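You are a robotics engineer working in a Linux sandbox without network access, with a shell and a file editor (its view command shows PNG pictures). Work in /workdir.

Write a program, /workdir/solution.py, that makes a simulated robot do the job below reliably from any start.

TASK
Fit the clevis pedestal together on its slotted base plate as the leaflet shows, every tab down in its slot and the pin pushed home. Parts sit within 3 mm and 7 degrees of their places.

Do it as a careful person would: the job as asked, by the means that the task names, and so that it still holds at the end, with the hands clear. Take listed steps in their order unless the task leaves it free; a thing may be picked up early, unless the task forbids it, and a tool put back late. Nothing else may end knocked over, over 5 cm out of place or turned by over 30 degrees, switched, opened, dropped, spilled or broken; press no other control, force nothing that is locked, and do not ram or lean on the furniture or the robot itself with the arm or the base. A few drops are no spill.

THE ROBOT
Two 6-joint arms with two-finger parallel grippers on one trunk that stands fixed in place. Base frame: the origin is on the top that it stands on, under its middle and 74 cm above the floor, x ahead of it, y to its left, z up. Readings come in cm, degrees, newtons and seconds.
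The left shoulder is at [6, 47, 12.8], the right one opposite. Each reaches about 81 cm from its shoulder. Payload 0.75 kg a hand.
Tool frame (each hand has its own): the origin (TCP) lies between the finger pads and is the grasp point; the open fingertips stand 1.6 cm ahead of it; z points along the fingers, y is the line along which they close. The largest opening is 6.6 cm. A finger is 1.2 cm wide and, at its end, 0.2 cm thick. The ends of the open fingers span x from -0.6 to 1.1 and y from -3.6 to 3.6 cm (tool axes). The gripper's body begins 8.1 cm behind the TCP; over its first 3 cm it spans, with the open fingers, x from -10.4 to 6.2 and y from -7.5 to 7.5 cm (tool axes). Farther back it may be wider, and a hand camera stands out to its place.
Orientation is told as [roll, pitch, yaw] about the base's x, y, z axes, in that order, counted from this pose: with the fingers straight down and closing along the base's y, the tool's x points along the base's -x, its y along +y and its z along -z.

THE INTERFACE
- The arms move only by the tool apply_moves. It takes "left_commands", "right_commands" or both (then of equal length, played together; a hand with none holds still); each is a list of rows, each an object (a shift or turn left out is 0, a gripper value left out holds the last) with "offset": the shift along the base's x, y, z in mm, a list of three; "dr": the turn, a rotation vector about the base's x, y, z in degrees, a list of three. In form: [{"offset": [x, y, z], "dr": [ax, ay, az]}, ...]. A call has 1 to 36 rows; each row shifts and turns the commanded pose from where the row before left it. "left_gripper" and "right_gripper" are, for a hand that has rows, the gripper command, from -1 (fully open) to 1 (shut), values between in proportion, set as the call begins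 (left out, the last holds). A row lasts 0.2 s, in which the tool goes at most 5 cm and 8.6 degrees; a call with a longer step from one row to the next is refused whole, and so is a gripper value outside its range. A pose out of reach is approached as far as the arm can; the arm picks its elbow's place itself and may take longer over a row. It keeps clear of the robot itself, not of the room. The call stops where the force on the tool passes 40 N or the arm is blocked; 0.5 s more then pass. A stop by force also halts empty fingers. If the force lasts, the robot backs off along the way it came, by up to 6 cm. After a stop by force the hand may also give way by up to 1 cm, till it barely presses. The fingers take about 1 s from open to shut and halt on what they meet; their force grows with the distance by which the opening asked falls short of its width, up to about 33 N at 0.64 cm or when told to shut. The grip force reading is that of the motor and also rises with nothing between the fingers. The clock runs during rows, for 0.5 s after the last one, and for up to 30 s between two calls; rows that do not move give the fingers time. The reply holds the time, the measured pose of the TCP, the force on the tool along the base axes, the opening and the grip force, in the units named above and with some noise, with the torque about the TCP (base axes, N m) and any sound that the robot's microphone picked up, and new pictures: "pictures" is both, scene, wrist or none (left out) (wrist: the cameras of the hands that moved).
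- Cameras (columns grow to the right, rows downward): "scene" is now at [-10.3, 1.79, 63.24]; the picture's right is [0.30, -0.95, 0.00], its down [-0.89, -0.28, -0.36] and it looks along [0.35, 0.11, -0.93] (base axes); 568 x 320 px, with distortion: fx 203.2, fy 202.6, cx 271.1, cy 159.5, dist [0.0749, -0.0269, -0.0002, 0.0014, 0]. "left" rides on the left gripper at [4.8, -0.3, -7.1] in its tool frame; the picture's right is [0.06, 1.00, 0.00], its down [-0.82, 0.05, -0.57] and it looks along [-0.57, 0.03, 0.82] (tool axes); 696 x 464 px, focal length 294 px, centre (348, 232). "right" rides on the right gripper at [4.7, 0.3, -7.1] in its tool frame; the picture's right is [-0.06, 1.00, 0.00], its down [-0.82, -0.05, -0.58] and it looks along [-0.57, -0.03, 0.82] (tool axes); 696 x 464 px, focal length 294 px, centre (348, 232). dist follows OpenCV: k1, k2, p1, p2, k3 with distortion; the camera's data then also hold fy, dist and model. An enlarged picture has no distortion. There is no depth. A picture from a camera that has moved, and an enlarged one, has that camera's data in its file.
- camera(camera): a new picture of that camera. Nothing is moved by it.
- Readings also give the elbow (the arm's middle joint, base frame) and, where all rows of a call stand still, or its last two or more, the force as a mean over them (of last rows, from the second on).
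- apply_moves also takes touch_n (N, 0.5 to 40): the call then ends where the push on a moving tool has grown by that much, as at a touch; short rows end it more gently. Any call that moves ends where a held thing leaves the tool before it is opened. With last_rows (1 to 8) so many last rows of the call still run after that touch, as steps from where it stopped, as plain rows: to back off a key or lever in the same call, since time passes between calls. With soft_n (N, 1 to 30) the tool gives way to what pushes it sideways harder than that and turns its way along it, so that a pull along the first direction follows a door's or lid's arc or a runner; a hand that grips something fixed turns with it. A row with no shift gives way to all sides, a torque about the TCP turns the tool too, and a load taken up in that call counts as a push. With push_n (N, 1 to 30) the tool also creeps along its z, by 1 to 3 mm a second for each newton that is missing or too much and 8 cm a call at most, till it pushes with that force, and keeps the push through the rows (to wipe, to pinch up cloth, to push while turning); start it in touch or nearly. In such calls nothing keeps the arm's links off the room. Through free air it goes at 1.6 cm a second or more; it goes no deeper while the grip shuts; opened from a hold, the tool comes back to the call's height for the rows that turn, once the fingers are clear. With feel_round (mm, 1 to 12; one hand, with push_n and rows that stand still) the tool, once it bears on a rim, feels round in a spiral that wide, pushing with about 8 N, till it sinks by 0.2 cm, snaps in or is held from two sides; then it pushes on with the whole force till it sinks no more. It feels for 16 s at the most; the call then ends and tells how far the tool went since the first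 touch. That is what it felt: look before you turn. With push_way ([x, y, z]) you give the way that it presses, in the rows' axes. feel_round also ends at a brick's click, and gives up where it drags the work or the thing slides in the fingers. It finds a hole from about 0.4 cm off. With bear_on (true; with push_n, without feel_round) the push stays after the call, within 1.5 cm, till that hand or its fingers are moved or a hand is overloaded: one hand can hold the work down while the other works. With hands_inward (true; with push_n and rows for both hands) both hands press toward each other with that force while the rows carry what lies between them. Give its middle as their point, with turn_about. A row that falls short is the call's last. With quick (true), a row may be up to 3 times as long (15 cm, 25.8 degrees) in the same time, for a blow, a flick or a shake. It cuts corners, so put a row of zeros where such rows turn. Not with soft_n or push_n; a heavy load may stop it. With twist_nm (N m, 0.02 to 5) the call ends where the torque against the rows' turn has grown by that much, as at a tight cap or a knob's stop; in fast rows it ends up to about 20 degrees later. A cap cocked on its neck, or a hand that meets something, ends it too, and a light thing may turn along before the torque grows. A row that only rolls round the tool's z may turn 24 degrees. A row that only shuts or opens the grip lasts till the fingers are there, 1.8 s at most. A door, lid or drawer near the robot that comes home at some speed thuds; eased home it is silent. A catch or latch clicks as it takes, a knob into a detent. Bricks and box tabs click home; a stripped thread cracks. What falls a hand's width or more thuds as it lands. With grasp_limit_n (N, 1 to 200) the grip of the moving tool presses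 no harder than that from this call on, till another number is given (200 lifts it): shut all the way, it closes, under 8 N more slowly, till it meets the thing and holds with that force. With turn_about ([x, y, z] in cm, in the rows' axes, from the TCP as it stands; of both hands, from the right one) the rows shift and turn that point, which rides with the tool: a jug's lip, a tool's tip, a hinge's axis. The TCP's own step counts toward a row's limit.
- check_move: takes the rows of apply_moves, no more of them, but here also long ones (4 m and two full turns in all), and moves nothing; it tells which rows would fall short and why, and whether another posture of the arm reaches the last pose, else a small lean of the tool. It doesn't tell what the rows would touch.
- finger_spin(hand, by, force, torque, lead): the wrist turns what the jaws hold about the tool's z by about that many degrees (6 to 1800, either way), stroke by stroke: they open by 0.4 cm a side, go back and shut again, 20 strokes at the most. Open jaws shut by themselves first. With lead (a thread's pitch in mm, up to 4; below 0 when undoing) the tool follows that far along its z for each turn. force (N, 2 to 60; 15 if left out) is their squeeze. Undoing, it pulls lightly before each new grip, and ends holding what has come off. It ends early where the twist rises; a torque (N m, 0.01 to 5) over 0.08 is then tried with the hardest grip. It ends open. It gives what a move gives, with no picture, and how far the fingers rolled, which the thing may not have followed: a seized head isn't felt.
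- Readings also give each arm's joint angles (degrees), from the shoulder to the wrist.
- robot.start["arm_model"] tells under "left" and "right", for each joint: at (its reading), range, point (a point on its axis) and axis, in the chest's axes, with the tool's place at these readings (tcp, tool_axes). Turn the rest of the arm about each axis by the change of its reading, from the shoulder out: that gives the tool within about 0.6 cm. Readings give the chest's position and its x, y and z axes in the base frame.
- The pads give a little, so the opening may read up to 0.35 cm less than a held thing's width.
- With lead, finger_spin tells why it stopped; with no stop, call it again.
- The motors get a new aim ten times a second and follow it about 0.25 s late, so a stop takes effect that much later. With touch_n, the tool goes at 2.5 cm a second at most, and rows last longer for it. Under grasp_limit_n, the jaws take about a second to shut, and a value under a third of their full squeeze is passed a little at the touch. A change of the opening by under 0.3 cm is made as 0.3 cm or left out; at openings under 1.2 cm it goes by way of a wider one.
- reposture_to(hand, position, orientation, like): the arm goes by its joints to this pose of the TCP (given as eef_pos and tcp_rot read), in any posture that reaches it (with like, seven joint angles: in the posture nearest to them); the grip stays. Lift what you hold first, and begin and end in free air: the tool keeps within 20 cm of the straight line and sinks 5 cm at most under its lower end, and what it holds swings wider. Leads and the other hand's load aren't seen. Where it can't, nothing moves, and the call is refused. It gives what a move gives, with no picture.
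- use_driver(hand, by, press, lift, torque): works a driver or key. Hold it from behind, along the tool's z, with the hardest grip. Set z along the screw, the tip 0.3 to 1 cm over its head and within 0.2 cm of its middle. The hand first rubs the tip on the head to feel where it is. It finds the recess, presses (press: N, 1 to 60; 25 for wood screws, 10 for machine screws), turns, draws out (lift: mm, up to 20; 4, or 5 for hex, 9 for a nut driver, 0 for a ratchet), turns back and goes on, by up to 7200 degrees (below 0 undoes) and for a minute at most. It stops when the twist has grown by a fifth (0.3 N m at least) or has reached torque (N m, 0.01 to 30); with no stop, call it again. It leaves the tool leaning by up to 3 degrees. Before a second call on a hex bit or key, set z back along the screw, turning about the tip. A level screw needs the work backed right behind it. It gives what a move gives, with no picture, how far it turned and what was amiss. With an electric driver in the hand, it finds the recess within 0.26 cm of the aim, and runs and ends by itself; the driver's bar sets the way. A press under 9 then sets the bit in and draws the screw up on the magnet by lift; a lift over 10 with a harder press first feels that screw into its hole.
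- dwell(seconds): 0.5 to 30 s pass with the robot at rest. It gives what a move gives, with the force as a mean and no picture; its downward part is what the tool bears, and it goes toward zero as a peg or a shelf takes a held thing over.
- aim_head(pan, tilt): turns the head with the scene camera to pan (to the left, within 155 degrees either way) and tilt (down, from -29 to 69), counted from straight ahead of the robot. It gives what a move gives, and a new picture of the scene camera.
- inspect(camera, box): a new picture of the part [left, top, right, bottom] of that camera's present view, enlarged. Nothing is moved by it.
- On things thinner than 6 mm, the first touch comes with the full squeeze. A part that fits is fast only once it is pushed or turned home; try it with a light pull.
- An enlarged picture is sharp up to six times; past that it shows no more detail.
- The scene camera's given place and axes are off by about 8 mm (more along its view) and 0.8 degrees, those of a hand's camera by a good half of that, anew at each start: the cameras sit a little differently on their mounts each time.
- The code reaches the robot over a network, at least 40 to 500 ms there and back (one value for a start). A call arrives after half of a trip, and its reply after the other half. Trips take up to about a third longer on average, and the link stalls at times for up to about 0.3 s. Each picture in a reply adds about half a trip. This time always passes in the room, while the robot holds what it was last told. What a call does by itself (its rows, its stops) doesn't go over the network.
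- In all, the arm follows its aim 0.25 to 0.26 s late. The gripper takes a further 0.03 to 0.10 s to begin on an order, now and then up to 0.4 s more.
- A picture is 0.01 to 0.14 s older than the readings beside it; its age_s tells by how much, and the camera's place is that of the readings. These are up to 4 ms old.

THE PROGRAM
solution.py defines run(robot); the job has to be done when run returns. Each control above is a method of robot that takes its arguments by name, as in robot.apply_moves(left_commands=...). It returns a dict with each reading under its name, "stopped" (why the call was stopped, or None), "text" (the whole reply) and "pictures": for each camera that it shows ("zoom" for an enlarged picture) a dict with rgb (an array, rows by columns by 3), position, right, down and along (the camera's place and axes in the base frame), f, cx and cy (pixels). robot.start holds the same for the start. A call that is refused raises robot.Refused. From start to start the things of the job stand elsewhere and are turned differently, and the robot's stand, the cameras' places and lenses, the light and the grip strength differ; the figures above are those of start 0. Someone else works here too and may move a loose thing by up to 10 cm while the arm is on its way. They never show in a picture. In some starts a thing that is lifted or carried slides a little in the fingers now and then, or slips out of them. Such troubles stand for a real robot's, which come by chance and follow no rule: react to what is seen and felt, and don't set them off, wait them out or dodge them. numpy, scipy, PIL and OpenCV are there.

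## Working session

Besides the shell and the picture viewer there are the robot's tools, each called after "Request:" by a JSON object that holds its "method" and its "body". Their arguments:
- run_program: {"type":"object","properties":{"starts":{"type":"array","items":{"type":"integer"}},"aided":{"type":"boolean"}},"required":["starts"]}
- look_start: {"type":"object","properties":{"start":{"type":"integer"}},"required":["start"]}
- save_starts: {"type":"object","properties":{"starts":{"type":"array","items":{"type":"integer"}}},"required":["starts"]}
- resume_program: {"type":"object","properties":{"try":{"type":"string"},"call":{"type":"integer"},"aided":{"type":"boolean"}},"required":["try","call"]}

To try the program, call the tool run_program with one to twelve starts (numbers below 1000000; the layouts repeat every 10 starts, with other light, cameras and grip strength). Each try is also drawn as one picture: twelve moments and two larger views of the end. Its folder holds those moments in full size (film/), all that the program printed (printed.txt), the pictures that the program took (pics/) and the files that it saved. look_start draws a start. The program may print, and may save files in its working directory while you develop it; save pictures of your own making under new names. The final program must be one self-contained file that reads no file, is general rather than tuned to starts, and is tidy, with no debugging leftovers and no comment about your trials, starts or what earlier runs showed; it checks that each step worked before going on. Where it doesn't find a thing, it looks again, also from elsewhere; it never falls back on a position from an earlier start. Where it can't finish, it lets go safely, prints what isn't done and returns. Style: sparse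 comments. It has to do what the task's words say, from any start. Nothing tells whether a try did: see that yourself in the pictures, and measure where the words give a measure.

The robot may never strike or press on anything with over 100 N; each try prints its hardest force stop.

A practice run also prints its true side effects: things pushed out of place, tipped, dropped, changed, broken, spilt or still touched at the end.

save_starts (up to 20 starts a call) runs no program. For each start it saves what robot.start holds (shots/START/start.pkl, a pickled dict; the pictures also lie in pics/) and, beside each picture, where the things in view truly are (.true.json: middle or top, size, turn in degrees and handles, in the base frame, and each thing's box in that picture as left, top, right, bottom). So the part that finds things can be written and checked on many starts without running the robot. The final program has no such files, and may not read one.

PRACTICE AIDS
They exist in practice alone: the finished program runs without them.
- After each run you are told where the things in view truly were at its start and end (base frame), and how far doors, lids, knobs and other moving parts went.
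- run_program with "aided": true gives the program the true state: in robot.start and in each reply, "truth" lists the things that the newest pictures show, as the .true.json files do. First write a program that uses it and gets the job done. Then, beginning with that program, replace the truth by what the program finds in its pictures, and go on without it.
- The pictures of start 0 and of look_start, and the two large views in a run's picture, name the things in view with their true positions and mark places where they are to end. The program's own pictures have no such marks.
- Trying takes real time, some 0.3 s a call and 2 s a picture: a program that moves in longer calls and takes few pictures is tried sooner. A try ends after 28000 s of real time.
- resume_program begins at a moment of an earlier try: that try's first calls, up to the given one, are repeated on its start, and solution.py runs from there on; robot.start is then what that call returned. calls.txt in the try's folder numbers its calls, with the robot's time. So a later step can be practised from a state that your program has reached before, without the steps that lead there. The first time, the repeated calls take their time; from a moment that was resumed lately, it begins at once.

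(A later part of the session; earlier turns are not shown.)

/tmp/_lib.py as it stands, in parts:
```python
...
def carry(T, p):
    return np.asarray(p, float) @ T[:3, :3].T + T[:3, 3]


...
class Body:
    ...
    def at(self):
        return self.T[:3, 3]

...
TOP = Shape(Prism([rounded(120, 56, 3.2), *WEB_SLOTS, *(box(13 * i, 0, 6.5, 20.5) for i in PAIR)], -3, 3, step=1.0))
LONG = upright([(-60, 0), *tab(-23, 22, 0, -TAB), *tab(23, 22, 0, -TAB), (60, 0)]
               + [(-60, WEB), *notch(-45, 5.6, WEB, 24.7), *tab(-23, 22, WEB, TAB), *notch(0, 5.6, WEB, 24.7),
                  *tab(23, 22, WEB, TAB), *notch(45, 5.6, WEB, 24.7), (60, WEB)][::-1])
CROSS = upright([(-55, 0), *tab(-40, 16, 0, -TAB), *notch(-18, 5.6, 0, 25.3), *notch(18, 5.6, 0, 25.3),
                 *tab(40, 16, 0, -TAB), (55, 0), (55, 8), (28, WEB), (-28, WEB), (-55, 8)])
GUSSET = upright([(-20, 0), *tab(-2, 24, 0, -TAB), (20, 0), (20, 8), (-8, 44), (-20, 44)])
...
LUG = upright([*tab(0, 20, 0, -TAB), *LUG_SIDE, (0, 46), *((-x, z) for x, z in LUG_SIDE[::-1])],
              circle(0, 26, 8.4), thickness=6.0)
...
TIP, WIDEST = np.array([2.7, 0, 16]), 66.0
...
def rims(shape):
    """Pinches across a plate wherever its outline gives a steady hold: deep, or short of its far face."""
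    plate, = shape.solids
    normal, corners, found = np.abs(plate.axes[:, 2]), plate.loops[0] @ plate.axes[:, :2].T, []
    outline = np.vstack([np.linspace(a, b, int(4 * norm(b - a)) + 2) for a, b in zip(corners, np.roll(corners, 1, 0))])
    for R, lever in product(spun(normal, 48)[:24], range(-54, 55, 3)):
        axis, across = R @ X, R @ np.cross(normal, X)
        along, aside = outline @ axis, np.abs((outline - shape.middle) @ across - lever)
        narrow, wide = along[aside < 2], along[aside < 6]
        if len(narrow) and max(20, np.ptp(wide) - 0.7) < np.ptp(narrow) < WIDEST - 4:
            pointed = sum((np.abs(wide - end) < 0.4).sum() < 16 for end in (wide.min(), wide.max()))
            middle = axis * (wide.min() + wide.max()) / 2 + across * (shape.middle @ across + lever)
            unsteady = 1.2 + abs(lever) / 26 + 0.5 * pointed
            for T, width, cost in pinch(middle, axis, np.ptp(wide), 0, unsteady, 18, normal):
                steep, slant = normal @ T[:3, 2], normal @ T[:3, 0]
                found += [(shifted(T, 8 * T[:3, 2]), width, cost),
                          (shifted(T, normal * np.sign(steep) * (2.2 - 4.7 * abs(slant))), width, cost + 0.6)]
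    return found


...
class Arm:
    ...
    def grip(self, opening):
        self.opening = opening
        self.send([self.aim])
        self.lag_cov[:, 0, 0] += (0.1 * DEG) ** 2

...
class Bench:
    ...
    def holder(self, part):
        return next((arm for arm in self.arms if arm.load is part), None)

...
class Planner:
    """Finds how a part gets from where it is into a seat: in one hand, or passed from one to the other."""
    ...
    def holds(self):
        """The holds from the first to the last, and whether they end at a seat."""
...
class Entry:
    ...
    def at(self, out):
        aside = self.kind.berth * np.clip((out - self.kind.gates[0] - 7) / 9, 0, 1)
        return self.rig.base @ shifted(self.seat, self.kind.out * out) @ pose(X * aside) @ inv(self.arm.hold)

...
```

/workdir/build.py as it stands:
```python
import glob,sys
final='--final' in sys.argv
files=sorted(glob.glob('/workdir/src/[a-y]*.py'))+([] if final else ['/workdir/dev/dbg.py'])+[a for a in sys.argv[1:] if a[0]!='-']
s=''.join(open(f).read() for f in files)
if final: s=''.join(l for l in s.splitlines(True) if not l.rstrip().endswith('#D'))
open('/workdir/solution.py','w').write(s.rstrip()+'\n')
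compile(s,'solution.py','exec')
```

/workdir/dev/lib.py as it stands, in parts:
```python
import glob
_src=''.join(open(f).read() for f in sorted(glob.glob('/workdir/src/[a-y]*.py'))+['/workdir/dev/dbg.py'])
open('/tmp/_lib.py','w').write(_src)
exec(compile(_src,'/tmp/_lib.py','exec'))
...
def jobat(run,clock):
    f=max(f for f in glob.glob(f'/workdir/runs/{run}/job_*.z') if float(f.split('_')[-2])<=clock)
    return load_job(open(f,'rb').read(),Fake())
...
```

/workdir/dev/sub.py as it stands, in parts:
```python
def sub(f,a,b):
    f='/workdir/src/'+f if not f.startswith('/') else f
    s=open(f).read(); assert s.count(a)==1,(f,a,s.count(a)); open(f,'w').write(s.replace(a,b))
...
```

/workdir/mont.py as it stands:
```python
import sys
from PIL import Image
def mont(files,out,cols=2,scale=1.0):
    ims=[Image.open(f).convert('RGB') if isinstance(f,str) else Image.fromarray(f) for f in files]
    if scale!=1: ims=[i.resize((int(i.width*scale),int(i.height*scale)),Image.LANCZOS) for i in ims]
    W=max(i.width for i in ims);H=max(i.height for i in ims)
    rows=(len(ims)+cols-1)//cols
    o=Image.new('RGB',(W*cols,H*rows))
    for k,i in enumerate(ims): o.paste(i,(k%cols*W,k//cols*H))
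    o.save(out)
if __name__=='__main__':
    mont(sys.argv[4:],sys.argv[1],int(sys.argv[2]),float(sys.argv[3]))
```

```bash
cd /workdir; python - <<'E'
import glob,re,collections
import numpy as np
rows=collections.defaultdict(list)
for log in sorted(glob.glob('runs/0[234]*/log.txt')):
    L=open(log).read().split('\n')
    for i,l in enumerate(L):
        m=re.match(r'(\d+) == (long web|cross web|end gusset|clevis lug|top plate) \| (\w) tip\[(.*?)\] at\[(.*?)\] z\[(.*?)\]',l)
        if not m: continue
        tip=np.array(m[4].split(),float); z=np.array(m[6].split(),float); at=np.array(m[5].split(),float)
        if at[2]>50 or m[2]=='top plate': continue
        res=None; tg=None; w=None
        for k in L[i+1:]:
            if ' == ' in k or not k: break
            if not k[0].isdigit(): continue
            t=float(k.split()[0])
            if '  grasp' in k and tg is None: tg=t; w=float(k.split()[3]); f=float(k.split()[4])
            elif 'TROUBLE' in k:
                if tg is None: res='squirt' if 'left the tool' in k else 'skip'
                elif 'missed' in k and t-tg<8: res='wrongwidth' if f>15 else 'blocked'
                elif 'left the tool' in k and t-tg<5: res='early'
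                break
        if tg is None and res is None or res=='skip' or (w and w<8 and not res): continue
        x=abs(tip[0]) if m[2]!='end gusset' else tip[0]
        rows[m[2],int(round(x/4)*4),int(round(tip[2]/4)*4)].append(f"{res or 'ok'}({w},{np.degrees(np.arccos(min(1,-z[2]))):.0f})")
for k in sorted(rows): print(k,' '.join(rows[k]))
E
cat > /tmp/t.py <<'E'
exec(open('/workdir/dev/lib.py').read())
for sh,n in ((LONG,'long'),(CROSS,'cross'),(GUSSET,'gusset'),(LUG,'lug'),(TOP,'top')):
    r=rims(sh); out=[]
    for T,w,c in r[::72]:
        out.append('(%s ax%s w%.0f c%.1f)'%((T[:3,3]-8*T[:3,2]).round(),T[:3,1].round(2),w,c))
    print(n,len(out)); print('\n'.join(out) if n not in('top','long') else ' '.join(o.split(' ax')[0]+o[-9:] for o in out))
E
python /tmp/t.py
```

```text
('clevis lug', 0, 20) ok(40.7,0) ok(50.7,0) ok(50.7,0) ok(41.2,0)
('clevis lug', 4, 16) wrongwidth(0.0,14)
('clevis lug', 4, 20) wrongwidth(42.9,20) ok(50.7,18)
('clevis lug', 8, 20) ok(52.8,11)
('cross web', 0, 24) ok(49.5,16) ok(49.5,0) ok(51.0,0) blocked(66.0,11) ok(49.4,11) blocked(51.2,23) ok(49.5,8) ok(49.5,0) ok(49.4,0)
('cross web', 8, 24) blocked(66.0,8)
('cross web', 20, 24) ok(49.4,0) blocked(51.0,22) blocked(50.7,22) blocked(50.7,22) blocked(51.3,22)
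('cross web', 24, 24) blocked(66.0,23) ok(49.1,20) ok(49.5,0) ok(49.4,32) ok(50.7,20) blocked(50.7,8) ok(49.5,0) ok(50.5,0) ok(50.5,0) early(49.2,16) wrongwidth(25.2,20) squirt(None,20) ok(49.1,20)
('cross web', 32, 16) blocked(21.3,8) blocked(20.7,8) blocked(21.3,8) blocked(20.6,8) blocked(21.3,8) blocked(21.3,8)
('cross web', 44, 0) ok(25.2,20) early(25.2,11) early(25.2,0) blocked(42.6,35)
('cross web', 44, 4) ok(25.6,0)
('end gusset', -16, 20) wrongwidth(42.9,0)
('end gusset', -12, 20) ok(48.4,28)
('end gusset', -8, 20) ok(48.4,14)
('end gusset', -4, 20) ok(55.8,16)
('end gusset', 0, 4) ok(39.1,8) ok(39.1,0) ok(38.9,14) ok(38.9,0) ok(38.9,0) ok(38.9,0)
('end gusset', 0, 8) ok(38.9,14) ok(38.9,0) ok(39.0,20) ok(39.0,11)
('end gusset', 4, 12) early(4.2,14)
('long web', 4, 24) ok(49.5,0) ok(49.4,0)
('long web', 12, 24) ok(60.6,0)
('long web', 16, 24) ok(60.4,0)
('long web', 20, 24) ok(61.4,28) ok(60.5,18)
('long web', 32, 24) ok(60.5,8)
long 46
([20.  0. 23.]w62 c2.8) ([-26.   0.  23.]w62 c3.1) ([18.  0. 22.]w62 c2.8) ([56.  0. 25.]w51 c3.8) ([53.  0. 25.]w51 c3.7) ([28.  0. 25.]w62 c2.7) ([16.  0. 25.]w62 c2.3) ([-17.   0.  25.]w62 c2.4) ([-29.   0.  25.]w62 c2.9) ([-38.   0.  22.]w57 c3.2) ([55.  0. 25.]w50 c3.3) ([52.  0. 25.]w50 c3.2) ([49.  0. 25.]w50 c3.0) ([40.  0. 25.]w50 c2.7) ([34.  0. 25.]w61 c2.5) ([31.  0. 25.]w61 c2.4) ([28.  0. 25.]w61 c2.2) ([25.  0. 25.]w61 c2.1) ([22.  0. 25.]w61 c2.0) ([19.  0. 25.]w61 c1.9) ([16.  0. 25.]w61 c1.8) ([13.  0. 25.]w61 c1.7) ([ 4.  0. 25.]w50 c1.3) ([-5.  0. 25.]w50 c1.4) ([-11.   0.  25.]w61 c1.7) ([-14.   0.  25.]w61 c1.8) ([-17.   0.  25.]w61 c1.9) ([-20.   0.  25.]w61 c2.0) ([-23.   0.  25.]w61 c2.1) ([-26.   0.  25.]w61 c2.2) ([-29.   0.  25.]w61 c2.4) ([-32.   0.  25.]w61 c2.5) ([-35.   0.  25.]w61 c2.6) ([-41.   0.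  25.]w50 c2.8) ([-50.   0.  25.]w50 c3.2) ([-53.   0.  25.]w50 c3.3) ([56.  0. 25.]w51 c4.3) ([37.  0. 22.]w57 c3.1) ([28.  0. 25.]w62 c2.7) ([16.  0. 25.]w62 c2.3) ([-8.  0. 22.]w57 c2.0) ([-17.   0.  25.]w62 c2.4) ([-29.   0.  25.]w62 c2.9) ([-53.   0.  25.]w51 c3.8) ([-55.   0.  25.]w51 c4.3) ([-20.   0.  23.]w62 c2.9)
cross 25
([-44.   0.   1.] ax[-0.87 -0.    0.5 ] w26 c3.2)
([-44.   0.   2.] ax[-0.79 -0.    0.61] w26 c3.3)
([12.  0. 26.] ax[-0.13 -0.    0.99] w51 c2.2)
([ 9.  0. 25.] ax[-0.13 -0.    0.99] w51 c2.0)
([-24.   0.  25.] ax[-0.13 -0.    0.99] w50 c2.1)
([24.  0. 25.] ax[-0. -0.  1.] w50 c2.1)
([21.  0. 25.] ax[-0. -0.  1.] w50 c2.0)
([15.  0. 25.] ax[-0. -0.  1.] w50 c1.8)
([12.  0. 25.] ax[-0. -0.  1.] w50 c1.7)
([ 9.  0. 25.] ax[-0. -0.  1.] w50 c1.5)
([ 6.  0. 25.] ax[-0. -0.  1.] w50 c1.4)
([ 3.  0. 25.] ax[-0. -0.  1.] w50 c1.3)
([ 0.  0. 25.] ax[-0. -0.  1.] w50 c1.2)
([-3.  0. 25.] ax[-0. -0.  1.] w50 c1.3)
([-6.  0. 25.] ax[-0. -0.  1.] w50 c1.4)
([-9.  0. 25.] ax[-0. -0.  1.] w50 c1.5)
([-12.   0.  25.] ax[-0. -0.  1.] w50 c1.7)
([-15.   0.  25.] ax[-0. -0.  1.] w50 c1.8)
([-21.   0.  25.] ax[-0. -0.  1.] w50 c2.0)
([-24.   0.  25.] ax[-0. -0.  1.] w50 c2.1)
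([25.  0. 25.] ax[ 0.13 -0.    0.99] w50 c2.1)
([-8.  0. 25.] ax[ 0.13 -0.    0.99] w51 c2.0)
([-11.   0.  25.] ax[ 0.13 -0.    0.99] w51 c2.2)
([44.  0.  1.] ax[ 0.79 -0.    0.61] w26 c3.3)
([44.  0.  1.] ax[ 0.87 -0.    0.5 ] w26 c3.2)
gusset 26
([ 0.  0. 10.] ax[-1. -0. -0.] w40 c1.4)
([0. 0. 7.] ax[-1. -0. -0.] w40 c1.5)
([0. 0. 4.] ax[-1. -0. -0.] w40 c1.7)
([0. 0. 1.] ax[-1. -0. -0.] w40 c1.8)
([-0.  0.  3.] ax[-0.99 -0.    0.13] w41 c2.7)
([-4.  0. 20.] ax[-0.5  -0.    0.87] w57 c2.3)
([-6.  0. 19.] ax[-0.5  -0.    0.87] w57 c2.2)
([-14.   0.  19.] ax[-0.13 -0.    0.99] w51 c2.5)
([-17.   0.  19.] ax[-0.13 -0.    0.99] w51 c2.7)
([-7.  0. 19.] ax[-0. -0.  1.] w50 c1.3)
([-10.   0.  19.] ax[-0. -0.  1.] w50 c1.4)
([-13.   0.  19.] ax[-0. -0.  1.] w50 c1.5)
([-10.   0.  19.] ax[ 0.13 -0.    0.99] w50 c1.4)
([-19.   0.  22.] ax[ 0.13 -0.    0.99] w45 c2.8)
([-15.   0.  22.] ax[ 0.26 -0.    0.97] w46 c2.7)
([-0.  0.  7.] ax[ 0.71 -0.    0.71] w35 c2.5)
([-7.  0. 13.] ax[ 0.71 -0.    0.71] w37 c2.2)
([1. 0. 5.] ax[ 0.79 -0.    0.61] w34 c2.2)
([-5.  0. 11.] ax[ 0.79 -0.    0.61] w37 c1.8)
([3. 0. 2.] ax[ 0.87 -0.    0.5 ] w36 c2.3)
([-4.  0.  9.] ax[ 0.87 -0.    0.5 ] w38 c2.4)
([ 4.  0. -0.] ax[ 0.92 -0.    0.38] w36 c2.9)
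([-0.  0.  4.] ax[ 0.97 -0.    0.26] w41 c2.7)
([0. 0. 1.] ax[ 0.99 -0.    0.13] w41 c2.3)
([-0.  0.  4.] ax[ 0.99 -0.    0.13] w41 c2.2)
([-0.  0.  7.] ax[ 0.99 -0.    0.13] w41 c2.0)
lug 40
([ 0.  0. 28.] ax[-1. -0. -0.] w41 c1.5)
([ 0.  0. 25.] ax[-1. -0. -0.] w41 c1.4)
([ 0.  0. 22.] ax[-1. -0. -0.] w42 c1.3)
([ 0.  0. 19.] ax[-1. -0. -0.] w42 c1.2)
([ 0.  0. 16.] ax[-1. -0. -0.] w43 c1.3)
([ 0.  0. 13.] ax[-1. -0. -0.] w43 c1.4)
([ 0.  0. 10.] ax[-1. -0. -0.] w43 c1.5)
([0. 0. 7.] ax[-1. -0. -0.] w44 c1.7)
([0. 0. 4.] ax[-1. -0. -0.] w44 c1.8)
([0. 0. 1.] ax[-1. -0. -0.] w44 c1.9)
([0. 0. 6.] ax[-0.99 -0.    0.13] w44 c2.2)
([0. 0. 3.] ax[-0.99 -0.    0.13] w44 c2.3)
([ 2.  0. 17.] ax[-0.79 -0.    0.61] w53 c1.7)
([ 3.  0. 20.] ax[-0.71 -0.    0.71] w54 c1.8)
([ 6.  0. 21.] ax[-0.61 -0.    0.79] w54 c1.9)
([ 8.  0. 23.] ax[-0.5  -0.    0.87] w53 c2.0)
([-3.  0. 17.] ax[-0.5  -0.    0.87] w51 c1.8)
([-0.  0. 19.] ax[-0.38 -0.    0.92] w52 c1.7)
([-3.  0. 18.] ax[-0.38 -0.    0.92] w52 c2.3)
([ 3.  0. 20.] ax[-0.26 -0.    0.97] w52 c1.8)
([-0.  0. 19.] ax[-0.26 -0.    0.97] w52 c1.7)
([ 6.  0. 20.] ax[-0.13 -0.    0.99] w52 c1.4)
([ 3.  0. 20.] ax[-0.13 -0.    0.99] w52 c1.3)
([ 0.  0. 20.] ax[-0.13 -0.    0.99] w52 c1.2)
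([ 3.  0. 20.] ax[-0. -0.  1.] w52 c1.3)
([ 0.  0. 20.] ax[-0. -0.  1.] w52 c1.2)
([-3.  0. 20.] ax[-0. -0.  1.] w52 c1.3)
([ 0.  0. 20.] ax[ 0.13 -0.    0.99] w52 c1.7)
([-3.  0. 20.] ax[ 0.13 -0.    0.99] w52 c1.3)
([-6.  0. 20.] ax[ 0.13 -0.    0.99] w52 c1.4)
([ 0.  0. 19.] ax[ 0.26 -0.    0.97] w52 c1.7)
([-3.  0. 20.] ax[ 0.26 -0.    0.97] w52 c1.8)
([ 0.  0. 19.] ax[ 0.38 -0.    0.92] w52 c1.7)
([ 3.  0. 17.] ax[ 0.5  -0.    0.87] w51 c1.8)
([-8.  0. 23.] ax[ 0.5  -0.    0.87] w53 c2.0)
([-5.  0. 21.] ax[ 0.61 -0.    0.79] w54 c1.9)
([-3.  0. 19.] ax[ 0.71 -0.    0.71] w54 c1.8)
([-2.  0. 17.] ax[ 0.79 -0.    0.61] w53 c1.7)
([-0.  0.  3.] ax[ 0.99 -0.    0.13] w44 c2.3)
([-0.  0.  6.] ax[ 0.99 -0.    0.13] w44 c2.2)
top 45
([55. -1.  0.]w57 c3.8) ([52. -0.  0.]w57 c3.7) ([-50.   0.   0.]w58 c3.7) ([-53.   0.   0.]w57 c3.8) ([55.  0.  0.]w56 c3.3) ([52.  0.  0.]w56 c3.2) ([49.  0.  0.]w56 c3.0) ([46.  0.  0.]w56 c2.9) ([43.  0.  0.]w56 c2.8) ([40.  0.  0.]w56 c2.7) ([37.  0.  0.]w56 c2.6) ([34. -0.  0.]w56 c2.5) ([31. -0.  0.]w56 c2.4) ([28.  0.  0.]w56 c2.2) ([25.  0.  0.]w56 c2.1) ([22. -0.  0.]w56 c2.0) ([19. -0.  0.]w56 c1.9) ([16. -0.  0.]w56 c1.8) ([13. -0.  0.]w56 c1.7) ([10. -0.  0.]w56 c1.5) ([ 7. -0.  0.]w56 c1.4) ([ 4. -0.  0.]w56 c1.3) ([ 1. -0.  0.]w56 c1.2) ([-2.  0.  0.]w56 c1.3) ([-5.  0.  0.]w56 c1.4) ([-8.  0.  0.]w56 c1.5) ([-11.   0.   0.]w56 c1.7) ([-14.   0.   0.]w56 c1.8) ([-17.   0.   0.]w56 c1.9) ([-20.   0.   0.]w56 c2.0) ([-23.   0.   0.]w56 c2.1) ([-26.  -0.   0.]w56 c2.2) ([-29.  -0.   0.]w56 c2.4) ([-32.   0.   0.]w56 c2.5) ([-35.  -0.   0.]w56 c2.6) ([-38.  -0.   0.]w56 c2.7) ([-41.  -0.   0.]w56 c2.8) ([-44.  -0.   0.]w56 c2.9) ([-47.  -0.   0.]w56 c3.0) ([-50.  -0.   0.]w56 c3.2) ([-53.  -0.   0.]w56 c3.3) ([56.  1.  0.]w57 c3.8) ([53.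  0.  0.]w57 c3.7) ([-50.  -0.   0.]w58 c3.7) ([-53.  -0.   0.]w57 c3.8)
```

```bash
cd /workdir; cat > dev/t_strays.py <<'E'
exec(open('/workdir/dev/lib.py').read())
import re
seen=set()
for log in sorted(glob.glob('/workdir/runs/03[5-9]_*/log.txt')+glob.glob('/workdir/runs/040_*/log.txt')):
    run=log.split('/')[-2]
    for l in open(log):
        if '  hunt' in l and float(l.split()[4])>100:
            clock=float(l.split()[0])
            try: job=jobat(run,clock+1)
            except Exception as e: print(run,e); continue
            for part in [p for p in job.loose if p.stray and not p.kind.round and not job.holder(p)]:
                key=(run,part.kind.name,tuple((part.middle/15).round()))
                if key in seen: continue
                seen.add(key); t0=time.time()
                try:
                    pl=Planner(job,part); holds,seated=pl.holds(); h=holds[0]
                    print(run[-5:],int(clock),part.kind.name[:7],'%.1f'%pl.cost,len(holds),int(seated),carry(h.grip,TIP).round(),'%.2f'%h.grip[0,1],flush=True)
                except Trouble as t: print(run[-5:],int(clock),part.kind.name[:7],'none',flush=True)
E
cp -r src /tmp/src_040; sed "s#/workdir/src/#/tmp/src_040/#; s#/tmp/_lib.py#/tmp/_lib0.py#g" dev/lib.py > /tmp/lib0.py; sed "s#/workdir/dev/lib.py#/tmp/lib0.py#" dev/t_strays.py > /tmp/t0.py
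python - <<'E'
exec(open('/workdir/dev/sub.py').read())
sub('c_parts.py','''            pointed = sum((np.abs(wide - end) < 0.4).sum() < 16 for end in (wide.min(), wide.max()))''','''            pointed = sum(max(1 - (np.abs(wide - end) < 0.4).sum() / 48, 0) for end in (wide.min(), wide.max()))''')
sub('c_parts.py','unsteady = 1.2 + abs(lever) / 26 + 0.5 * pointed','unsteady = 1.2 + abs(lever) / 26 + pointed * (0.5 + min(abs(lever), 24) / 12)')
E
export OMP_NUM_THREADS=1 OPENBLAS_NUM_THREADS=1
(timeout 560 python /tmp/t0.py > /tmp/o0.txt 2>&1 &) ; timeout 560 python dev/t_strays.py > /tmp/o1.txt 2>&1; sleep 3; paste /tmp/o0.txt <(cut -d' ' -f4- /tmp/o1.txt) | expand -t 70
```

```text
rt116 288 cross w none                                                w none
036_start116 object.__new__(X): X is not a type object (NoneType)     is not a type object (NoneType)
art70 180 long we 1.0 2 1 [ 0.  0. 29.] 0.00                          we 1.0 2 1 [ 0.  0. 29.] 0.00
art70 330 long we 7.6 4 1 [ 4. -2. 25.] 0.00                          we 7.8 4 1 [19. -2. 25.] 0.00
art70 603 cross w 8.0 4 1 [-24.   2.  25.] 0.13                       w 8.4 4 1 [ 0.  2. 25.] -0.00
art70 867 cross w 2.8 2 1 [33.  0. 15.] 0.00                          w 2.8 2 1 [33.  0. 15.] 0.00
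art70 1098 end gus 8.6 4 1 [-13.   1.  19.] -0.00                     gus 9.2 4 1 [-13.   1.  19.] -0.00
art70 1306 end gus 7.6 4 1 [-17.  -1.  19.] -0.13                     gus 8.5 4 1 [-14.  -1.  19.] -0.13
art70 1876 top pla none                                               pla none
art70 2146 clevis  6.8 4 1 [ 3.  1. 17.] -0.50                         7.7 4 1 [-0.  1. 19.] 0.38
art70 2298 clevis  7.8 4 1 [-3. -1. 19.] 0.71                          8.2 4 1 [-2.  2. 17.] 0.79
art70 2445 clevis  8.2 4 1 [ 0. -2. 20.] -0.00                         8.6 4 1 [ 0. -1. 19.] -0.38
art72 238 long we 10.5 4 1 [-20.  -1.  23.] 0.50                      we 12.2 4 1 [20. -1. 23.] -0.50
art72 366 long we 6.5 4 1 [ 4.  2. 25.] -0.00                         we 6.6 4 1 [22. -2. 25.] -0.00
art72 569 cross w 1.2 2 1 [ 2.  0. 33.] 0.00                          w 1.2 2 1 [ 2.  0. 33.] 0.00
art72 743 cross w 8.1 4 1 [44.  1.  1.] -0.87                         w 10.6 4 1 [-44.  -1.   1.] 0.87
art72 861 cross w 8.1 4 1 [25.  1. 25.] 0.13                          w 10.0 4 1 [21.  1. 25.] -0.00
art72 1136 end gus 7.8 4 1 [0. 2. 4.] 1.00                            gus 8.3 4 1 [0. 2. 4.] 1.00
art72 1699 clevis  1.5 2 1 [ 0.  0. 27.] 0.00                          1.5 2 1 [ 0.  0. 27.] 0.00
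art74 175 long we 7.4 4 1 [31.  2. 25.] -0.00                         we 7.5 4 1 [22.  1. 25.] -0.00
art74 436 long we 7.0 4 1 [19.  1. 25.] -0.00                         we 7.0 4 1 [19.  1. 25.] -0.00
art74 665 cross w 1.5 2 1 [ 2.  0. 33.] 0.00                          w 1.5 2 1 [ 2.  0. 33.] 0.00
art74 857 cross w 1.5 2 1 [ 2.  0. 33.] 0.00                          w 1.5 2 1 [ 2.  0. 33.] 0.00
art74 1046 cross w 7.0 4 1 [21. -1. 25.] -0.00                        w 7.3 4 1 [ 9.  8. 25.] -0.00
art74 1254 end gus 7.5 4 1 [ 0. -2. 10.] -1.00                        gus 7.9 4 1 [ 0. -2.  7.] -1.00
                                                                      gus 8.4 4 1 [-6. -1. 19.] 0.50
                                                                      pla 4.0 2 1 [13. -0. -2.] 0.00
```

```bash
cd /workdir; cat > /tmp/cfg.py <<'E'
SEED, CAP = 3, 3000; PLAIN = []
CHANCE = {'long web': .4, 'cross web': .75, 'end gusset': .5, 'top plate': .3, 'clevis lug': .4}
E
python build.py --final; python dev/lint.py; python build.py dev/x_slip2.py /tmp/cfg.py; cp -r src /tmp/src_041
```

```text
unused in hides {'eye'}
unused in enter {'attempt'}
attr? 699 part sum
once: []
long: []
```

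Request:
{"method": "run_program", "body": {"starts": [81,83,86,89], "aided": true}}

```text
start 81: the program ran to its end; ended at 2003 s after 1010 calls; force stops 0; side effects: none; picture: runs/041_start81/film.png
truly, at the start (base frame, cm): slotted base plate middle [13.9, -2.4, 0.3], turned 82.0 degrees; long web middle [14.0, -18.0, 3.7], turned -180.0 degrees; end gusset middle [6.0, 17.7, 3.1], turned 180.0 degrees; clevis lug middle [6.0, 26.8, 3.2], turned -180.0 degrees; long web middle [14.0, -22.5, 3.7], turned -180.0 degrees; end gusset middle [6.0, 22.2, 3.1], turned 180.0 degrees; clevis lug middle [6.0, 31.3, 3.2], turned -180.0 degrees; cross web middle [14.0, -27.0, 3.4], turned -180.0 degrees; cross web middle [14.0, -31.5, 3.4], turned -180.0 degrees; cross web middle [14.0, -36.0, 3.4], turned -180.0 degrees; threaded boss middle [31.3, 18.1, 1.0], turned 98.0 degrees; threaded boss middle [22.6, 19.0, 1.0], turned 89.0 degrees; threaded boss middle [26.2, 26.4, 1.0], turned 114.0 degrees; threaded boss middle [20.1, 39.8, 1.0], turned 91.0 degrees; top plate middle [15.0, 21.5, 2.1], turned 90.0 degrees; clevis pin middle [15.0, 34.0, 2.2], turned 90.0 degrees
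truly, at the end (base frame, cm): slotted base plate middle [13.9, -2.4, 0.3], turned 82.0 degrees; long web middle [12.1, -2.1, 3.1], turned -98.0 degrees; end gusset middle [14.8, 4.3, 2.5], turned 82.0 degrees; clevis lug middle [14.1, -1.1, 8.2], turned -8.0 degrees; long web middle [15.7, -2.6, 3.1], turned -98.0 degrees; end gusset middle [13.0, -9.1, 2.5], turned -98.0 degrees; clevis lug middle [13.7, -3.6, 8.2], turned -8.0 degrees; cross web middle [13.3, -6.8, 2.8], turned 172.0 degrees; cross web middle [13.9, -2.4, 2.8], turned 172.0 degrees; cross web middle [14.5, 2.1, 2.8], turned 172.0 degrees; threaded boss middle [10.2, 6.0, 1.1], turned 66.0 degrees; threaded boss middle [19.7, 4.7, 1.1], turned 15.0 degrees; threaded boss middle [17.6, -10.8, 1.1], turned 107.0 degrees; threaded boss middle [8.1, -9.4, 1.1], turned -58.0 degrees; top plate middle [13.9, -2.4, 5.9], turned 82.0 degrees; clevis pin middle [14.0, -1.9, 8.7], turned 82.0 degrees
Setback: stopped in row 16 (right hand): the held thing left the tool; the commanded pose is now the measured one
Setback: the right hand has lost its load
Setback: the left hand has lost its load
Setback: the left hand has lost its load
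The pedestal is fitted together.

start 83: the program ran to its end; ended at 1237 s after 563 calls; force stops 0; side effects: none; picture: runs/041_start83/film.png
truly, at the start (base frame, cm): slotted base plate middle [14.4, 0.1, 0.3], turned 82.0 degrees; long web middle [14.0, -18.0, 3.7], turned -180.0 degrees; end gusset middle [6.0, 17.7, 3.1], turned -180.0 degrees; clevis lug middle [6.0, 26.8, 3.2], turned -180.0 degrees; long web middle [14.0, -22.5, 3.7], turned -180.0 degrees; end gusset middle [6.0, 22.2, 3.1], turned -180.0 degrees; clevis lug middle [6.0, 31.3, 3.2], turned -180.0 degrees; cross web middle [14.0, -27.0, 3.4], turned -180.0 degrees; cross web middle [14.0, -31.5, 3.4], turned -180.0 degrees; cross web middle [14.0, -36.0, 3.4], turned -180.0 degrees; threaded boss middle [24.8, 14.4, 1.0], turned 91.0 degrees; threaded boss middle [28.2, 21.5, 1.0], turned 101.0 degrees; threaded boss middle [28.6, 26.0, 1.0], turned 109.0 degrees; threaded boss middle [31.2, 31.8, 1.0], turned 77.0 degrees; top plate middle [14.6, 21.9, 2.1], turned 92.0 degrees; clevis pin middle [14.9, 34.0, 2.2], turned 90.0 degrees
truly, at the end (base frame, cm): slotted base plate middle [14.4, 0.1, 0.3], turned 82.0 degrees; long web middle [12.7, 0.3, 3.1], turned -98.0 degrees; end gusset middle [6.0, 17.7, 3.1], turned -180.0 degrees; clevis lug middle [6.0, 26.8, 3.2], turned -180.0 degrees; long web middle [16.2, -0.2, 3.1], turned -98.0 degrees; end gusset middle [6.0, 22.2, 3.1], turned -180.0 degrees; clevis lug middle [6.0, 31.3, 3.2], turned -180.0 degrees; cross web middle [7.6, 6.8, 3.1], turned -7.0 degrees; cross web middle [13.8, -4.4, 2.8], turned 172.0 degrees; cross web middle [14.5, 0.1, 2.8], turned 172.0 degrees; threaded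 boss middle [28.2, 21.5, 1.0], turned 101.0 degrees; threaded boss middle [28.6, 26.0, 1.0], turned 109.0 degrees; threaded boss middle [31.2, 31.8, 1.0], turned 77.0 degrees; top plate middle [14.6, 21.9, 2.1], turned 92.0 degrees; clevis pin middle [14.9, 34.0, 2.2], turned 90.0 degrees; leaflet middle [-23.1, 5.9, 13.3], turned 111.0 degrees
Setback: the right hand has lost its load
Setback: the right hand has lost its load
Setback: no grip suits the cross web
Setback: no grip suits the cross web
Setback: no grip suits the cross web
Setback: the right hand has lost its load
Setback: no grip suits the cross web
Setback: the cross web has slid too far in the fingers
Setback: no clear way for the right hand
Setback: no clear way for the right hand
Setback: no clear way for the right hand
Setback: no clear way for the right hand
Setback: no clear way for the right hand
Setback: no clear way for the right hand
Setback: no clear way for the right hand
Setback: no clear way for the right hand
Setback: no clear way for the right hand
Setback: no clear way for the right hand
Setback: no clear way for the right hand
Setback: no clear way for the right hand
Setback: no clear way for the right hand
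Setback: no clear way for the right hand
Setback: no clear way for the right hand
Setback: no clear way for the right hand
Setback: no clear way for the right hand
Setback: no clear way for the right hand
Setback: no clear way for the right hand
Setback: no clear way for the right hand
Setback: no clear way for the right hand
Not done: 1 x cross web not fitted, 2 x end gusset not fitted, 4 x threaded boss not fitted, 1 x top plate not fitted, 2 x clevis lug not fitted, 1 x clevis pin not fitted.

start 86: the program ran to its end; ended at 1615 s after 965 calls; force stops 0; side effects: none; picture: runs/041_start86/film.png
truly, at the start (base frame, cm): slotted base plate middle [16.2, -2.0, 0.3], turned 96.0 degrees; long web middle [19.0, -18.0, 3.7], turned -180.0 degrees; end gusset middle [11.0, 17.7, 3.1], turned 180.0 degrees; clevis lug middle [11.0, 26.8, 3.2], turned -180.0 degrees; long web middle [19.0, -22.5, 3.7], turned -180.0 degrees; end gusset middle [11.0, 22.2, 3.1], turned 180.0 degrees; clevis lug middle [11.0, 31.3, 3.2], turned -180.0 degrees; cross web middle [19.0, -27.0, 3.4], turned -180.0 degrees; cross web middle [19.0, -31.5, 3.4], turned -180.0 degrees; cross web middle [19.0, -36.0, 3.4], turned -180.0 degrees; threaded boss middle [29.0, 12.3, 1.0], turned 107.0 degrees; threaded boss middle [29.8, 18.7, 1.0], turned 68.0 degrees; threaded boss middle [28.1, 26.9, 1.0], turned 76.0 degrees; threaded boss middle [25.1, 41.1, 1.0], turned 122.0 degrees; top plate middle [20.0, 21.5, 2.1], turned 90.0 degrees; clevis pin middle [20.0, 34.0, 2.2], turned 90.0 degrees
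truly, at the end (base frame, cm): slotted base plate middle [16.2, -2.0, 0.3], turned 96.0 degrees; long web middle [14.4, -2.2, 3.1], turned -84.0 degrees; end gusset middle [15.5, 4.7, 2.5], turned 97.0 degrees; clevis lug middle [16.1, -0.7, 8.2], turned -174.0 degrees; long web middle [18.0, -1.8, 3.1], turned -84.0 degrees; end gusset middle [17.0, -8.8, 2.5], turned -84.0 degrees; clevis lug middle [16.4, -3.3, 8.2], turned -174.0 degrees; cross web middle [16.7, -6.5, 2.8], turned -174.0 degrees; cross web middle [16.3, -2.0, 2.8], turned -174.0 degrees; cross web middle [15.7, 2.4, 2.8], turned -174.0 degrees; threaded boss middle [20.1, 6.2, 1.1], turned 45.0 degrees; threaded boss middle [10.6, 5.2, 1.1], turned 97.0 degrees; threaded boss middle [12.3, -10.3, 1.1], turned 23.0 degrees; threaded boss middle [21.9, -9.3, 1.1], turned 107.0 degrees; top plate middle [16.2, -2.0, 5.9], turned 96.0 degrees; clevis pin middle [16.2, -1.5, 8.7], turned 96.0 degrees
Setback: the right hand has lost its load
Setback: stopped in row 7 (right hand): the held thing left the tool; the commanded pose is now the measured one
Setback: the right hand has lost its load
Setback: the left hand has lost its load
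Setback: stopped in row 7 (left hand): the held thing left the tool; the commanded pose is now the measured one
The pedestal is fitted together.

start 89: the program ran to its end; ended at 1696 s after 1222 calls; force stops 0; side effects: none; picture: runs/041_start89/film.png
truly, at the start (base frame, cm): slotted base plate middle [17.5, -1.3, 0.3], turned 76.0 degrees; long web middle [19.0, -18.0, 3.7], turned -180.0 degrees; end gusset middle [11.0, 17.7, 3.1], turned 180.0 degrees; clevis lug middle [11.0, 26.8, 3.2], turned -180.0 degrees; long web middle [19.0, -22.5, 3.7], turned -180.0 degrees; end gusset middle [11.0, 22.2, 3.1], turned 180.0 degrees; clevis lug middle [11.0, 31.3, 3.2], turned -180.0 degrees; cross web middle [19.0, -27.0, 3.4], turned -180.0 degrees; cross web middle [19.0, -31.5, 3.4], turned -180.0 degrees; cross web middle [19.0, -36.0, 3.4], turned -180.0 degrees; threaded boss middle [30.0, 17.4, 1.0], turned 71.0 degrees; threaded boss middle [34.5, 18.1, 1.0], turned 130.0 degrees; threaded boss middle [27.4, 26.9, 1.0], turned 85.0 degrees; threaded boss middle [28.8, 40.4, 1.0], turned 53.0 degrees; top plate middle [20.0, 21.5, 2.1], turned 90.0 degrees; clevis pin middle [20.0, 34.0, 2.2], turned 90.0 degrees
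truly, at the end (base frame, cm): slotted base plate middle [17.5, -1.3, 0.3], turned 76.0 degrees; long web middle [15.7, -0.8, 3.1], turned -104.0 degrees; end gusset middle [15.8, -7.8, 2.5], turned -105.0 degrees; clevis lug middle [17.9, 0.0, 8.2], turned 166.0 degrees; long web middle [19.2, -1.7, 3.1], turned -104.0 degrees; end gusset middle [19.2, 5.3, 2.5], turned 75.0 degrees; clevis lug middle [17.2, -2.5, 8.2], turned 166.0 degrees; cross web middle [16.4, -5.6, 2.8], turned 166.0 degrees; cross web middle [18.6, 3.1, 2.8], turned -14.0 degrees; cross web middle [17.5, -1.3, 2.8], turned -14.0 degrees; threaded boss middle [14.8, 7.4, 1.1], turned 45.0 degrees; threaded boss middle [24.1, 5.0, 1.1], turned 41.0 degrees; threaded boss middle [10.9, -7.7, 1.1], turned 3.0 degrees; threaded boss middle [20.2, -10.1, 1.1], turned 0.0 degrees; top plate middle [17.5, -1.3, 5.9], turned 76.0 degrees; clevis pin middle [17.7, -0.8, 8.7], turned 76.0 degrees
Setback: the right hand has lost its load
Setback: the right hand has lost its load
Setback: the left hand has lost its load
Setback: the left hand has lost its load
The pedestal is fitted together.
```

```bash
cd /workdir; for s in 81 83 86 89; do echo "--- $s"; grep -E "== drag|TROUBLE|DROP|hunt|went|PERCH" runs/041_start$s/log.txt | grep -v "lost its load" | cut -c1-140; done
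```

```text
--- 81
109 TROUBLE stopped in row 16 (right hand): the held thing left the tool; the commanded pose is now the measured one 
173   hunt long web 1149 0.73 [0.75 0.65 0.65 0.75 0.76 0.79] [125.92 -98.63  35.97] [0. 0. 1.] 25
358 DROP cross web [ 134.95 -243.71   92.21]
414   hunt cross web 497 0.66 [0.73 0.65 0.47 0.79 0.73] [ 116.3  -271.86   31.95] [ 0. -0.  1.] 22
791 DROP end gusset [110.67 163.09  51.85]
852   hunt end gusset 244 0.71 [0.61 0.71 0.71 0.76 0.78] [ 95.93 202.32  15.53] [ 0.44  0.9  -0.  ] 48
1416 DROP top plate [145.17 119.01  91.22]
1474   hunt top plate 863 0.58 [0.62 0.69 0.57 0.72 0.29] [145.77 194.39  21.01] [ 0. -0.  1.] 86
--- 83
84 DROP long web [ 136.41 -134.93   52.61]
130   hunt long web 964 0.72 [0.62 0.69 0.65 0.8  0.81] [ 137.52 -169.97   49.92] [ 0. -0.  1.] 37
275 DROP cross web [ 138.47 -101.55   81.91]
322   hunt cross web 714 0.75 [0.66 0.58 0.8  0.82] [ 145.48 -206.49   19.98] [ 0.   -0.86  0.51] 16
322 TROUBLE no grip suits the cross web 
355 == drag cross web | r tip[ 0. -5. 20.] at[ 145. -194.   37.] z[ 0.   -0.51 -0.86] face90 [105.   0.   0.]
378     went [104.29 -11.68 -19.19]
415   hunt cross web 597 0.62 [0.64 0.65 0.73 0.56 0.52] [ 153.58 -206.02   20.85] [0.   0.87 0.5 ] 29
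415 TROUBLE no grip suits the cross web 
448 TROUBLE no grip suits the cross web 
504 DROP cross web [  88.97 -247.55   82.48]
553   hunt cross web 603 0.70 [0.58 0.69 0.85 0.63 0.73] [ 128.23 -294.77   31.93] [ 0. -0.  1.] 33
690 == drag cross web | r tip[ 0.  5. 20.] at[ 154. -193.   38.] z[ 0.   -0.5  -0.86] face91 [90.  0.  0.]
719     went [ 89.22  -8.74 -14.01]
754   hunt cross web 768 0.69 [0.53 0.6  0.8  0.72 0.73] [ 157.01 -206.11   20.71] [-0.    0.86  0.52] 28
754 TROUBLE no grip suits the cross web 
920 TROUBLE the cross web has slid too far in the fingers 
933 TROUBLE no clear way for the right hand 
947 TROUBLE no clear way for the right hand 
960 TROUBLE no clear way for the right hand 
974 TROUBLE no clear way for the right hand 
987 TROUBLE no clear way for the right hand 
1004 TROUBLE no clear way for the right hand 
1019 TROUBLE no clear way for the right hand 
1033 TROUBLE no clear way for the right hand 
1046 TROUBLE no clear way for the right hand 
1060 TROUBLE no clear way for the right hand 
1073 TROUBLE no clear way for the right hand 
1088 TROUBLE no clear way for the right hand 
1103 TROUBLE no clear way for the right hand 
1117 TROUBLE no clear way for the right hand 
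1130 TROUBLE no clear way for the right hand 
1143 TROUBLE no clear way for the right hand 
1156 TROUBLE no clear way for the right hand 
1169 TROUBLE no clear way for the right hand 
1182 TROUBLE no clear way for the right hand 
1195 TROUBLE no clear way for the right hand 
1210 TROUBLE no clear way for the right hand 
--- 86
90 DROP long web [168.06 -92.31  53.36]
145   hunt long web 1404 0.73 [0.68 0.71 0.7  0.77 0.73 0.79] [ 154.85 -110.87    8.69] [ 0.  1. -0.] 87
189 TROUBLE stopped in row 7 (right hand): the held thing left the tool; the commanded pose is now the measured one 
246   hunt long web 1242 0.70 [0.64 0.65 0.69 0.76 0.76 0.7 ] [ 157.1  -109.64    8.35] [-0. -1. -0.] 97
450 DROP cross web [ 178.41 -126.94   80.52]
496   hunt cross web 411 0.50 [0.45 0.32 0.83 0.45 0.56] [ 185.71 -210.09   32.37] [-0.01 -0.    1.  ] 38
790 DROP end gusset [237.29 110.65  66.95]
851   hunt end gusset 207 0.58 [0.56 0.77 0.7  0.65 0.38 0.41] [187.53  96.8    3.02] [ 0. -1.  0.] 83
1380 TROUBLE stopped in row 7 (left hand): the held thing left the tool; the commanded pose is now the measured one 
1424   hunt clevis pin 320 0.68 [0.38 0.7  0.75 0.73 0.76] [205.9  304.21  20.4 ] [ 0.09 -0.33  0.94] 72
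--- 89
249 DROP cross web [ 193.31 -289.77   91.32]
298   hunt cross web 932 0.64 [0.53 0.55 0.69 0.69 0.72] [ 193.32 -213.38   22.86] [-0. -1.  0.] 64
447 DROP cross web [ 195.11 -348.2    91.85]
485   hunt cross web 645 0.52 [0.29 0.59 0.55 0.57] [ 193.25 -334.39   22.52] [-0. -1.  0.] 47
741 DROP end gusset [122.19 168.35  88.16]
792   hunt end gusset 336 0.65 [0.57 0.67 0.65 0.72 0.63] [120.02 194.93  22.49] [-0.  1. -0.] 51
1258 DROP top plate [180.81   5.37  85.71]
1326   hunt top plate 1573 0.77 [0.73 0.75 0.71 0.76 0.85 0.83 0.84] [175.53  97.54  32.59] [-0.51  0.    0.86] 42
```

```bash
cd /workdir; awk '$1>=754 && $1<=1005' runs/041_start83/log.txt | cut -c1-420; ls runs/041_start83 | grep -E "d09|d08|job_09|job_07"
```

```text
754   hunt cross web 768 0.69 [0.53 0.6  0.8  0.72 0.73] [ 157.01 -206.11   20.71] [-0.    0.86  0.52] 28
754 TROUBLE no grip suits the cross web 
786 == cross web | r tip[30.  0. 40.] at[ 197. -233.   37.] z[-0.5   0.74 -0.45] face27 | r tip[30.  0. 40.] at[109.  54.  58.] z[ 0.5  -0.06 -0.87] face173 True
786     way right [ 227. -259.   94.]
821   spot 0.92 280 [ 0.82 -4.62 -1.84  0.28 -0.4   0.37] [ 0.02 -0.04  0.04]
824   spot 0.94 144 [ 0.52 -1.23  1.36  0.03 -0.29 -0.4 ] [-0.31  0.05  0.09]
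826     in 10.407074730968212 [ 0.22  1.13 -0.33] [ 1.2 -0.2  1.1]
827     in 0 [ 0.18 -0.59  0.05] [0.7 0.1 1.5]
828   grasp right 4.4 32.9 [ 0.18 -0.59  0.05 -0.21  0.19  0.06]
831     retreat left
834     way right [ 199. -239.  137.] [225.  -7. 137.] [109.  54. 137.] [109.  54. 124.]
849     way left [187. 124.  78.]
854    register right 0.82 306 [-1.03  1.57  0.96  0.95  1.97  0.01]
854    register left 0.73 414 [ 0.22 -0.81 -0.15 -0.06  0.2   0.41]
854   look [0.93 0.83] 439 [-1.55  0.47  4.02  1.22 -2.25 -0.55] base [143.4    5.3   82.73]
858     at [-2.18  1.63 57.29  0.59  0.31  0.13] [-0.2 -6.6 -2.9]
859     at [-1.95  1.74 57.39  0.59  0.23  0.09] [ 2.  -7.3 -2.7]
860     at [-0.93  1.85 56.79  0.59  0.23  0.1 ] [ 2.2 -6.7 -3.3]
861     at [-0.84  1.96 56.79  0.59  0.23  0.1 ] [ 0.9 -7.4 -2.9]
863     at [-0.54  2.08 56.88  0.59  0.15  0.15] [ 1.4 -7.2 -1.6]
864     at [ 0.28  2.66 56.42  0.69 -0.02  0.15] [ 0.4 -1.1 -1.9]
866     at [ 0.37  2.77 56.32  0.68 -0.01  0.15] [ 0.4 -3.  -1.5]
868     at [ 2.62  3.56 55.56  0.77 -0.58  0.12] [0.2 1.4 0.1]
871     at [ 1.69  4.46 51.31  1.28 -0.36  0.11] [-0.7  0.5  0. ]
873     at [ 3.06  6.35 51.75  1.77 -0.55  0.23] [ 0.8 -0.1 -0.8]
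873     at [ 3.06  6.35 51.75  1.77 -0.55  0.23] [ 0.8 -0.1 -0.8]
875    register right 0.81 252 [ 0.2   0.56  0.68  0.07  1.3  -0.25]
875    register left 0.78 338 [ 0.06 -0.05  0.02 -0.2  -0.1   0.71]
875   look [0.88 0.78] 434 [ 0.11 -0.33 -0.49 -0.35 -0.16  0.15] base [143.47   5.66  82.71]
879     at [ 4.32  8.15 74.57  2.2  -0.42  0.31] [-0.4  7.6 -0.7]
882     at [ 4.37  7.33 69.75  2.   -0.58  0.43] [-0.9  9.6 -1.1]
885     at [ 4.38  7.54 65.2   2.09 -0.83  0.32] [ 0.1  3.  -0.7]
888     at [ 3.5   7.47 60.64  2.   -0.66  0.35] [-0.5  3.2  0.3]
890     at [ 2.29  7.25 57.9   1.9  -0.57  0.16] [ 0.5  2.6 -0.4]
892     at [ 3.12  7.33 58.    1.9  -0.65  0.22] [-0.7  1.8  0.2]
894     at [ 1.8   8.06 55.61  2.1  -0.41  0.14] [-0.3  1.9 -0.8]
896     at [ 2.58 11.86 53.37  3.   -0.52  0.27] [-0.5  2.   0.1]
899     at [ 2.08 13.59 51.89  3.41 -0.29  0.4 ] [-0.5  2.8 -0.3]
902     at [ 1.59 13.44 47.14  3.31 -0.12  0.54] [-0.6  4.5 -0.5]
908     at [-0.01 17.4  37.56  5.12  0.16  0.23] [ 0.2  0.9 -1. ]
913     at [ 1.56 20.28 39.68  5.52 -0.18  0.46] [-0.5  4.1  1. ]
918     at [ 1.86 26.97 37.41  5.92 -0.17  1.13] [-2.   5.   2.8]
918     at [ 1.86 26.97 37.41  5.92 -0.17  1.13] [-2.   5.   2.8]
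920    register right 0.81 253 [ 0.12  0.27  0.69  0.02  0.42 -0.18]
920    register left 0.73 315 [ 0.    1.27  0.72  0.61 -0.27 -0.18]
920   look [0.7  0.81] 406 [ 1.52 -1.04  0.46 -3.58 -6.41  0.15] base [143.69   6.21  82.63]
920 TROUBLE the cross web has slid too far in the fingers 
924     way left [300. 300. 190.]
928     retreat left
933 TROUBLE no clear way for the right hand 
942     retreat left
947 TROUBLE no clear way for the right hand 
956     retreat left
960 TROUBLE no clear way for the right hand 
970     retreat left
974 TROUBLE no clear way for the right hand 
983     retreat left
987 TROUBLE no clear way for the right hand 
998     retreat left
1004 TROUBLE no clear way for the right hand 
d0821_spot.jpg
d0824_spot.jpg
d0854_look.jpg
d0854_review.jpg
d0875_look.jpg
d0875_review.jpg
d0920_look.jpg
d0920_review.jpg
job_0721_442.z
job_0754_468.z
job_0920_513.z
job_0933_516.z
job_0947_518.z
job_0960_520.z
job_0974_522.z
job_0987_524.z
```

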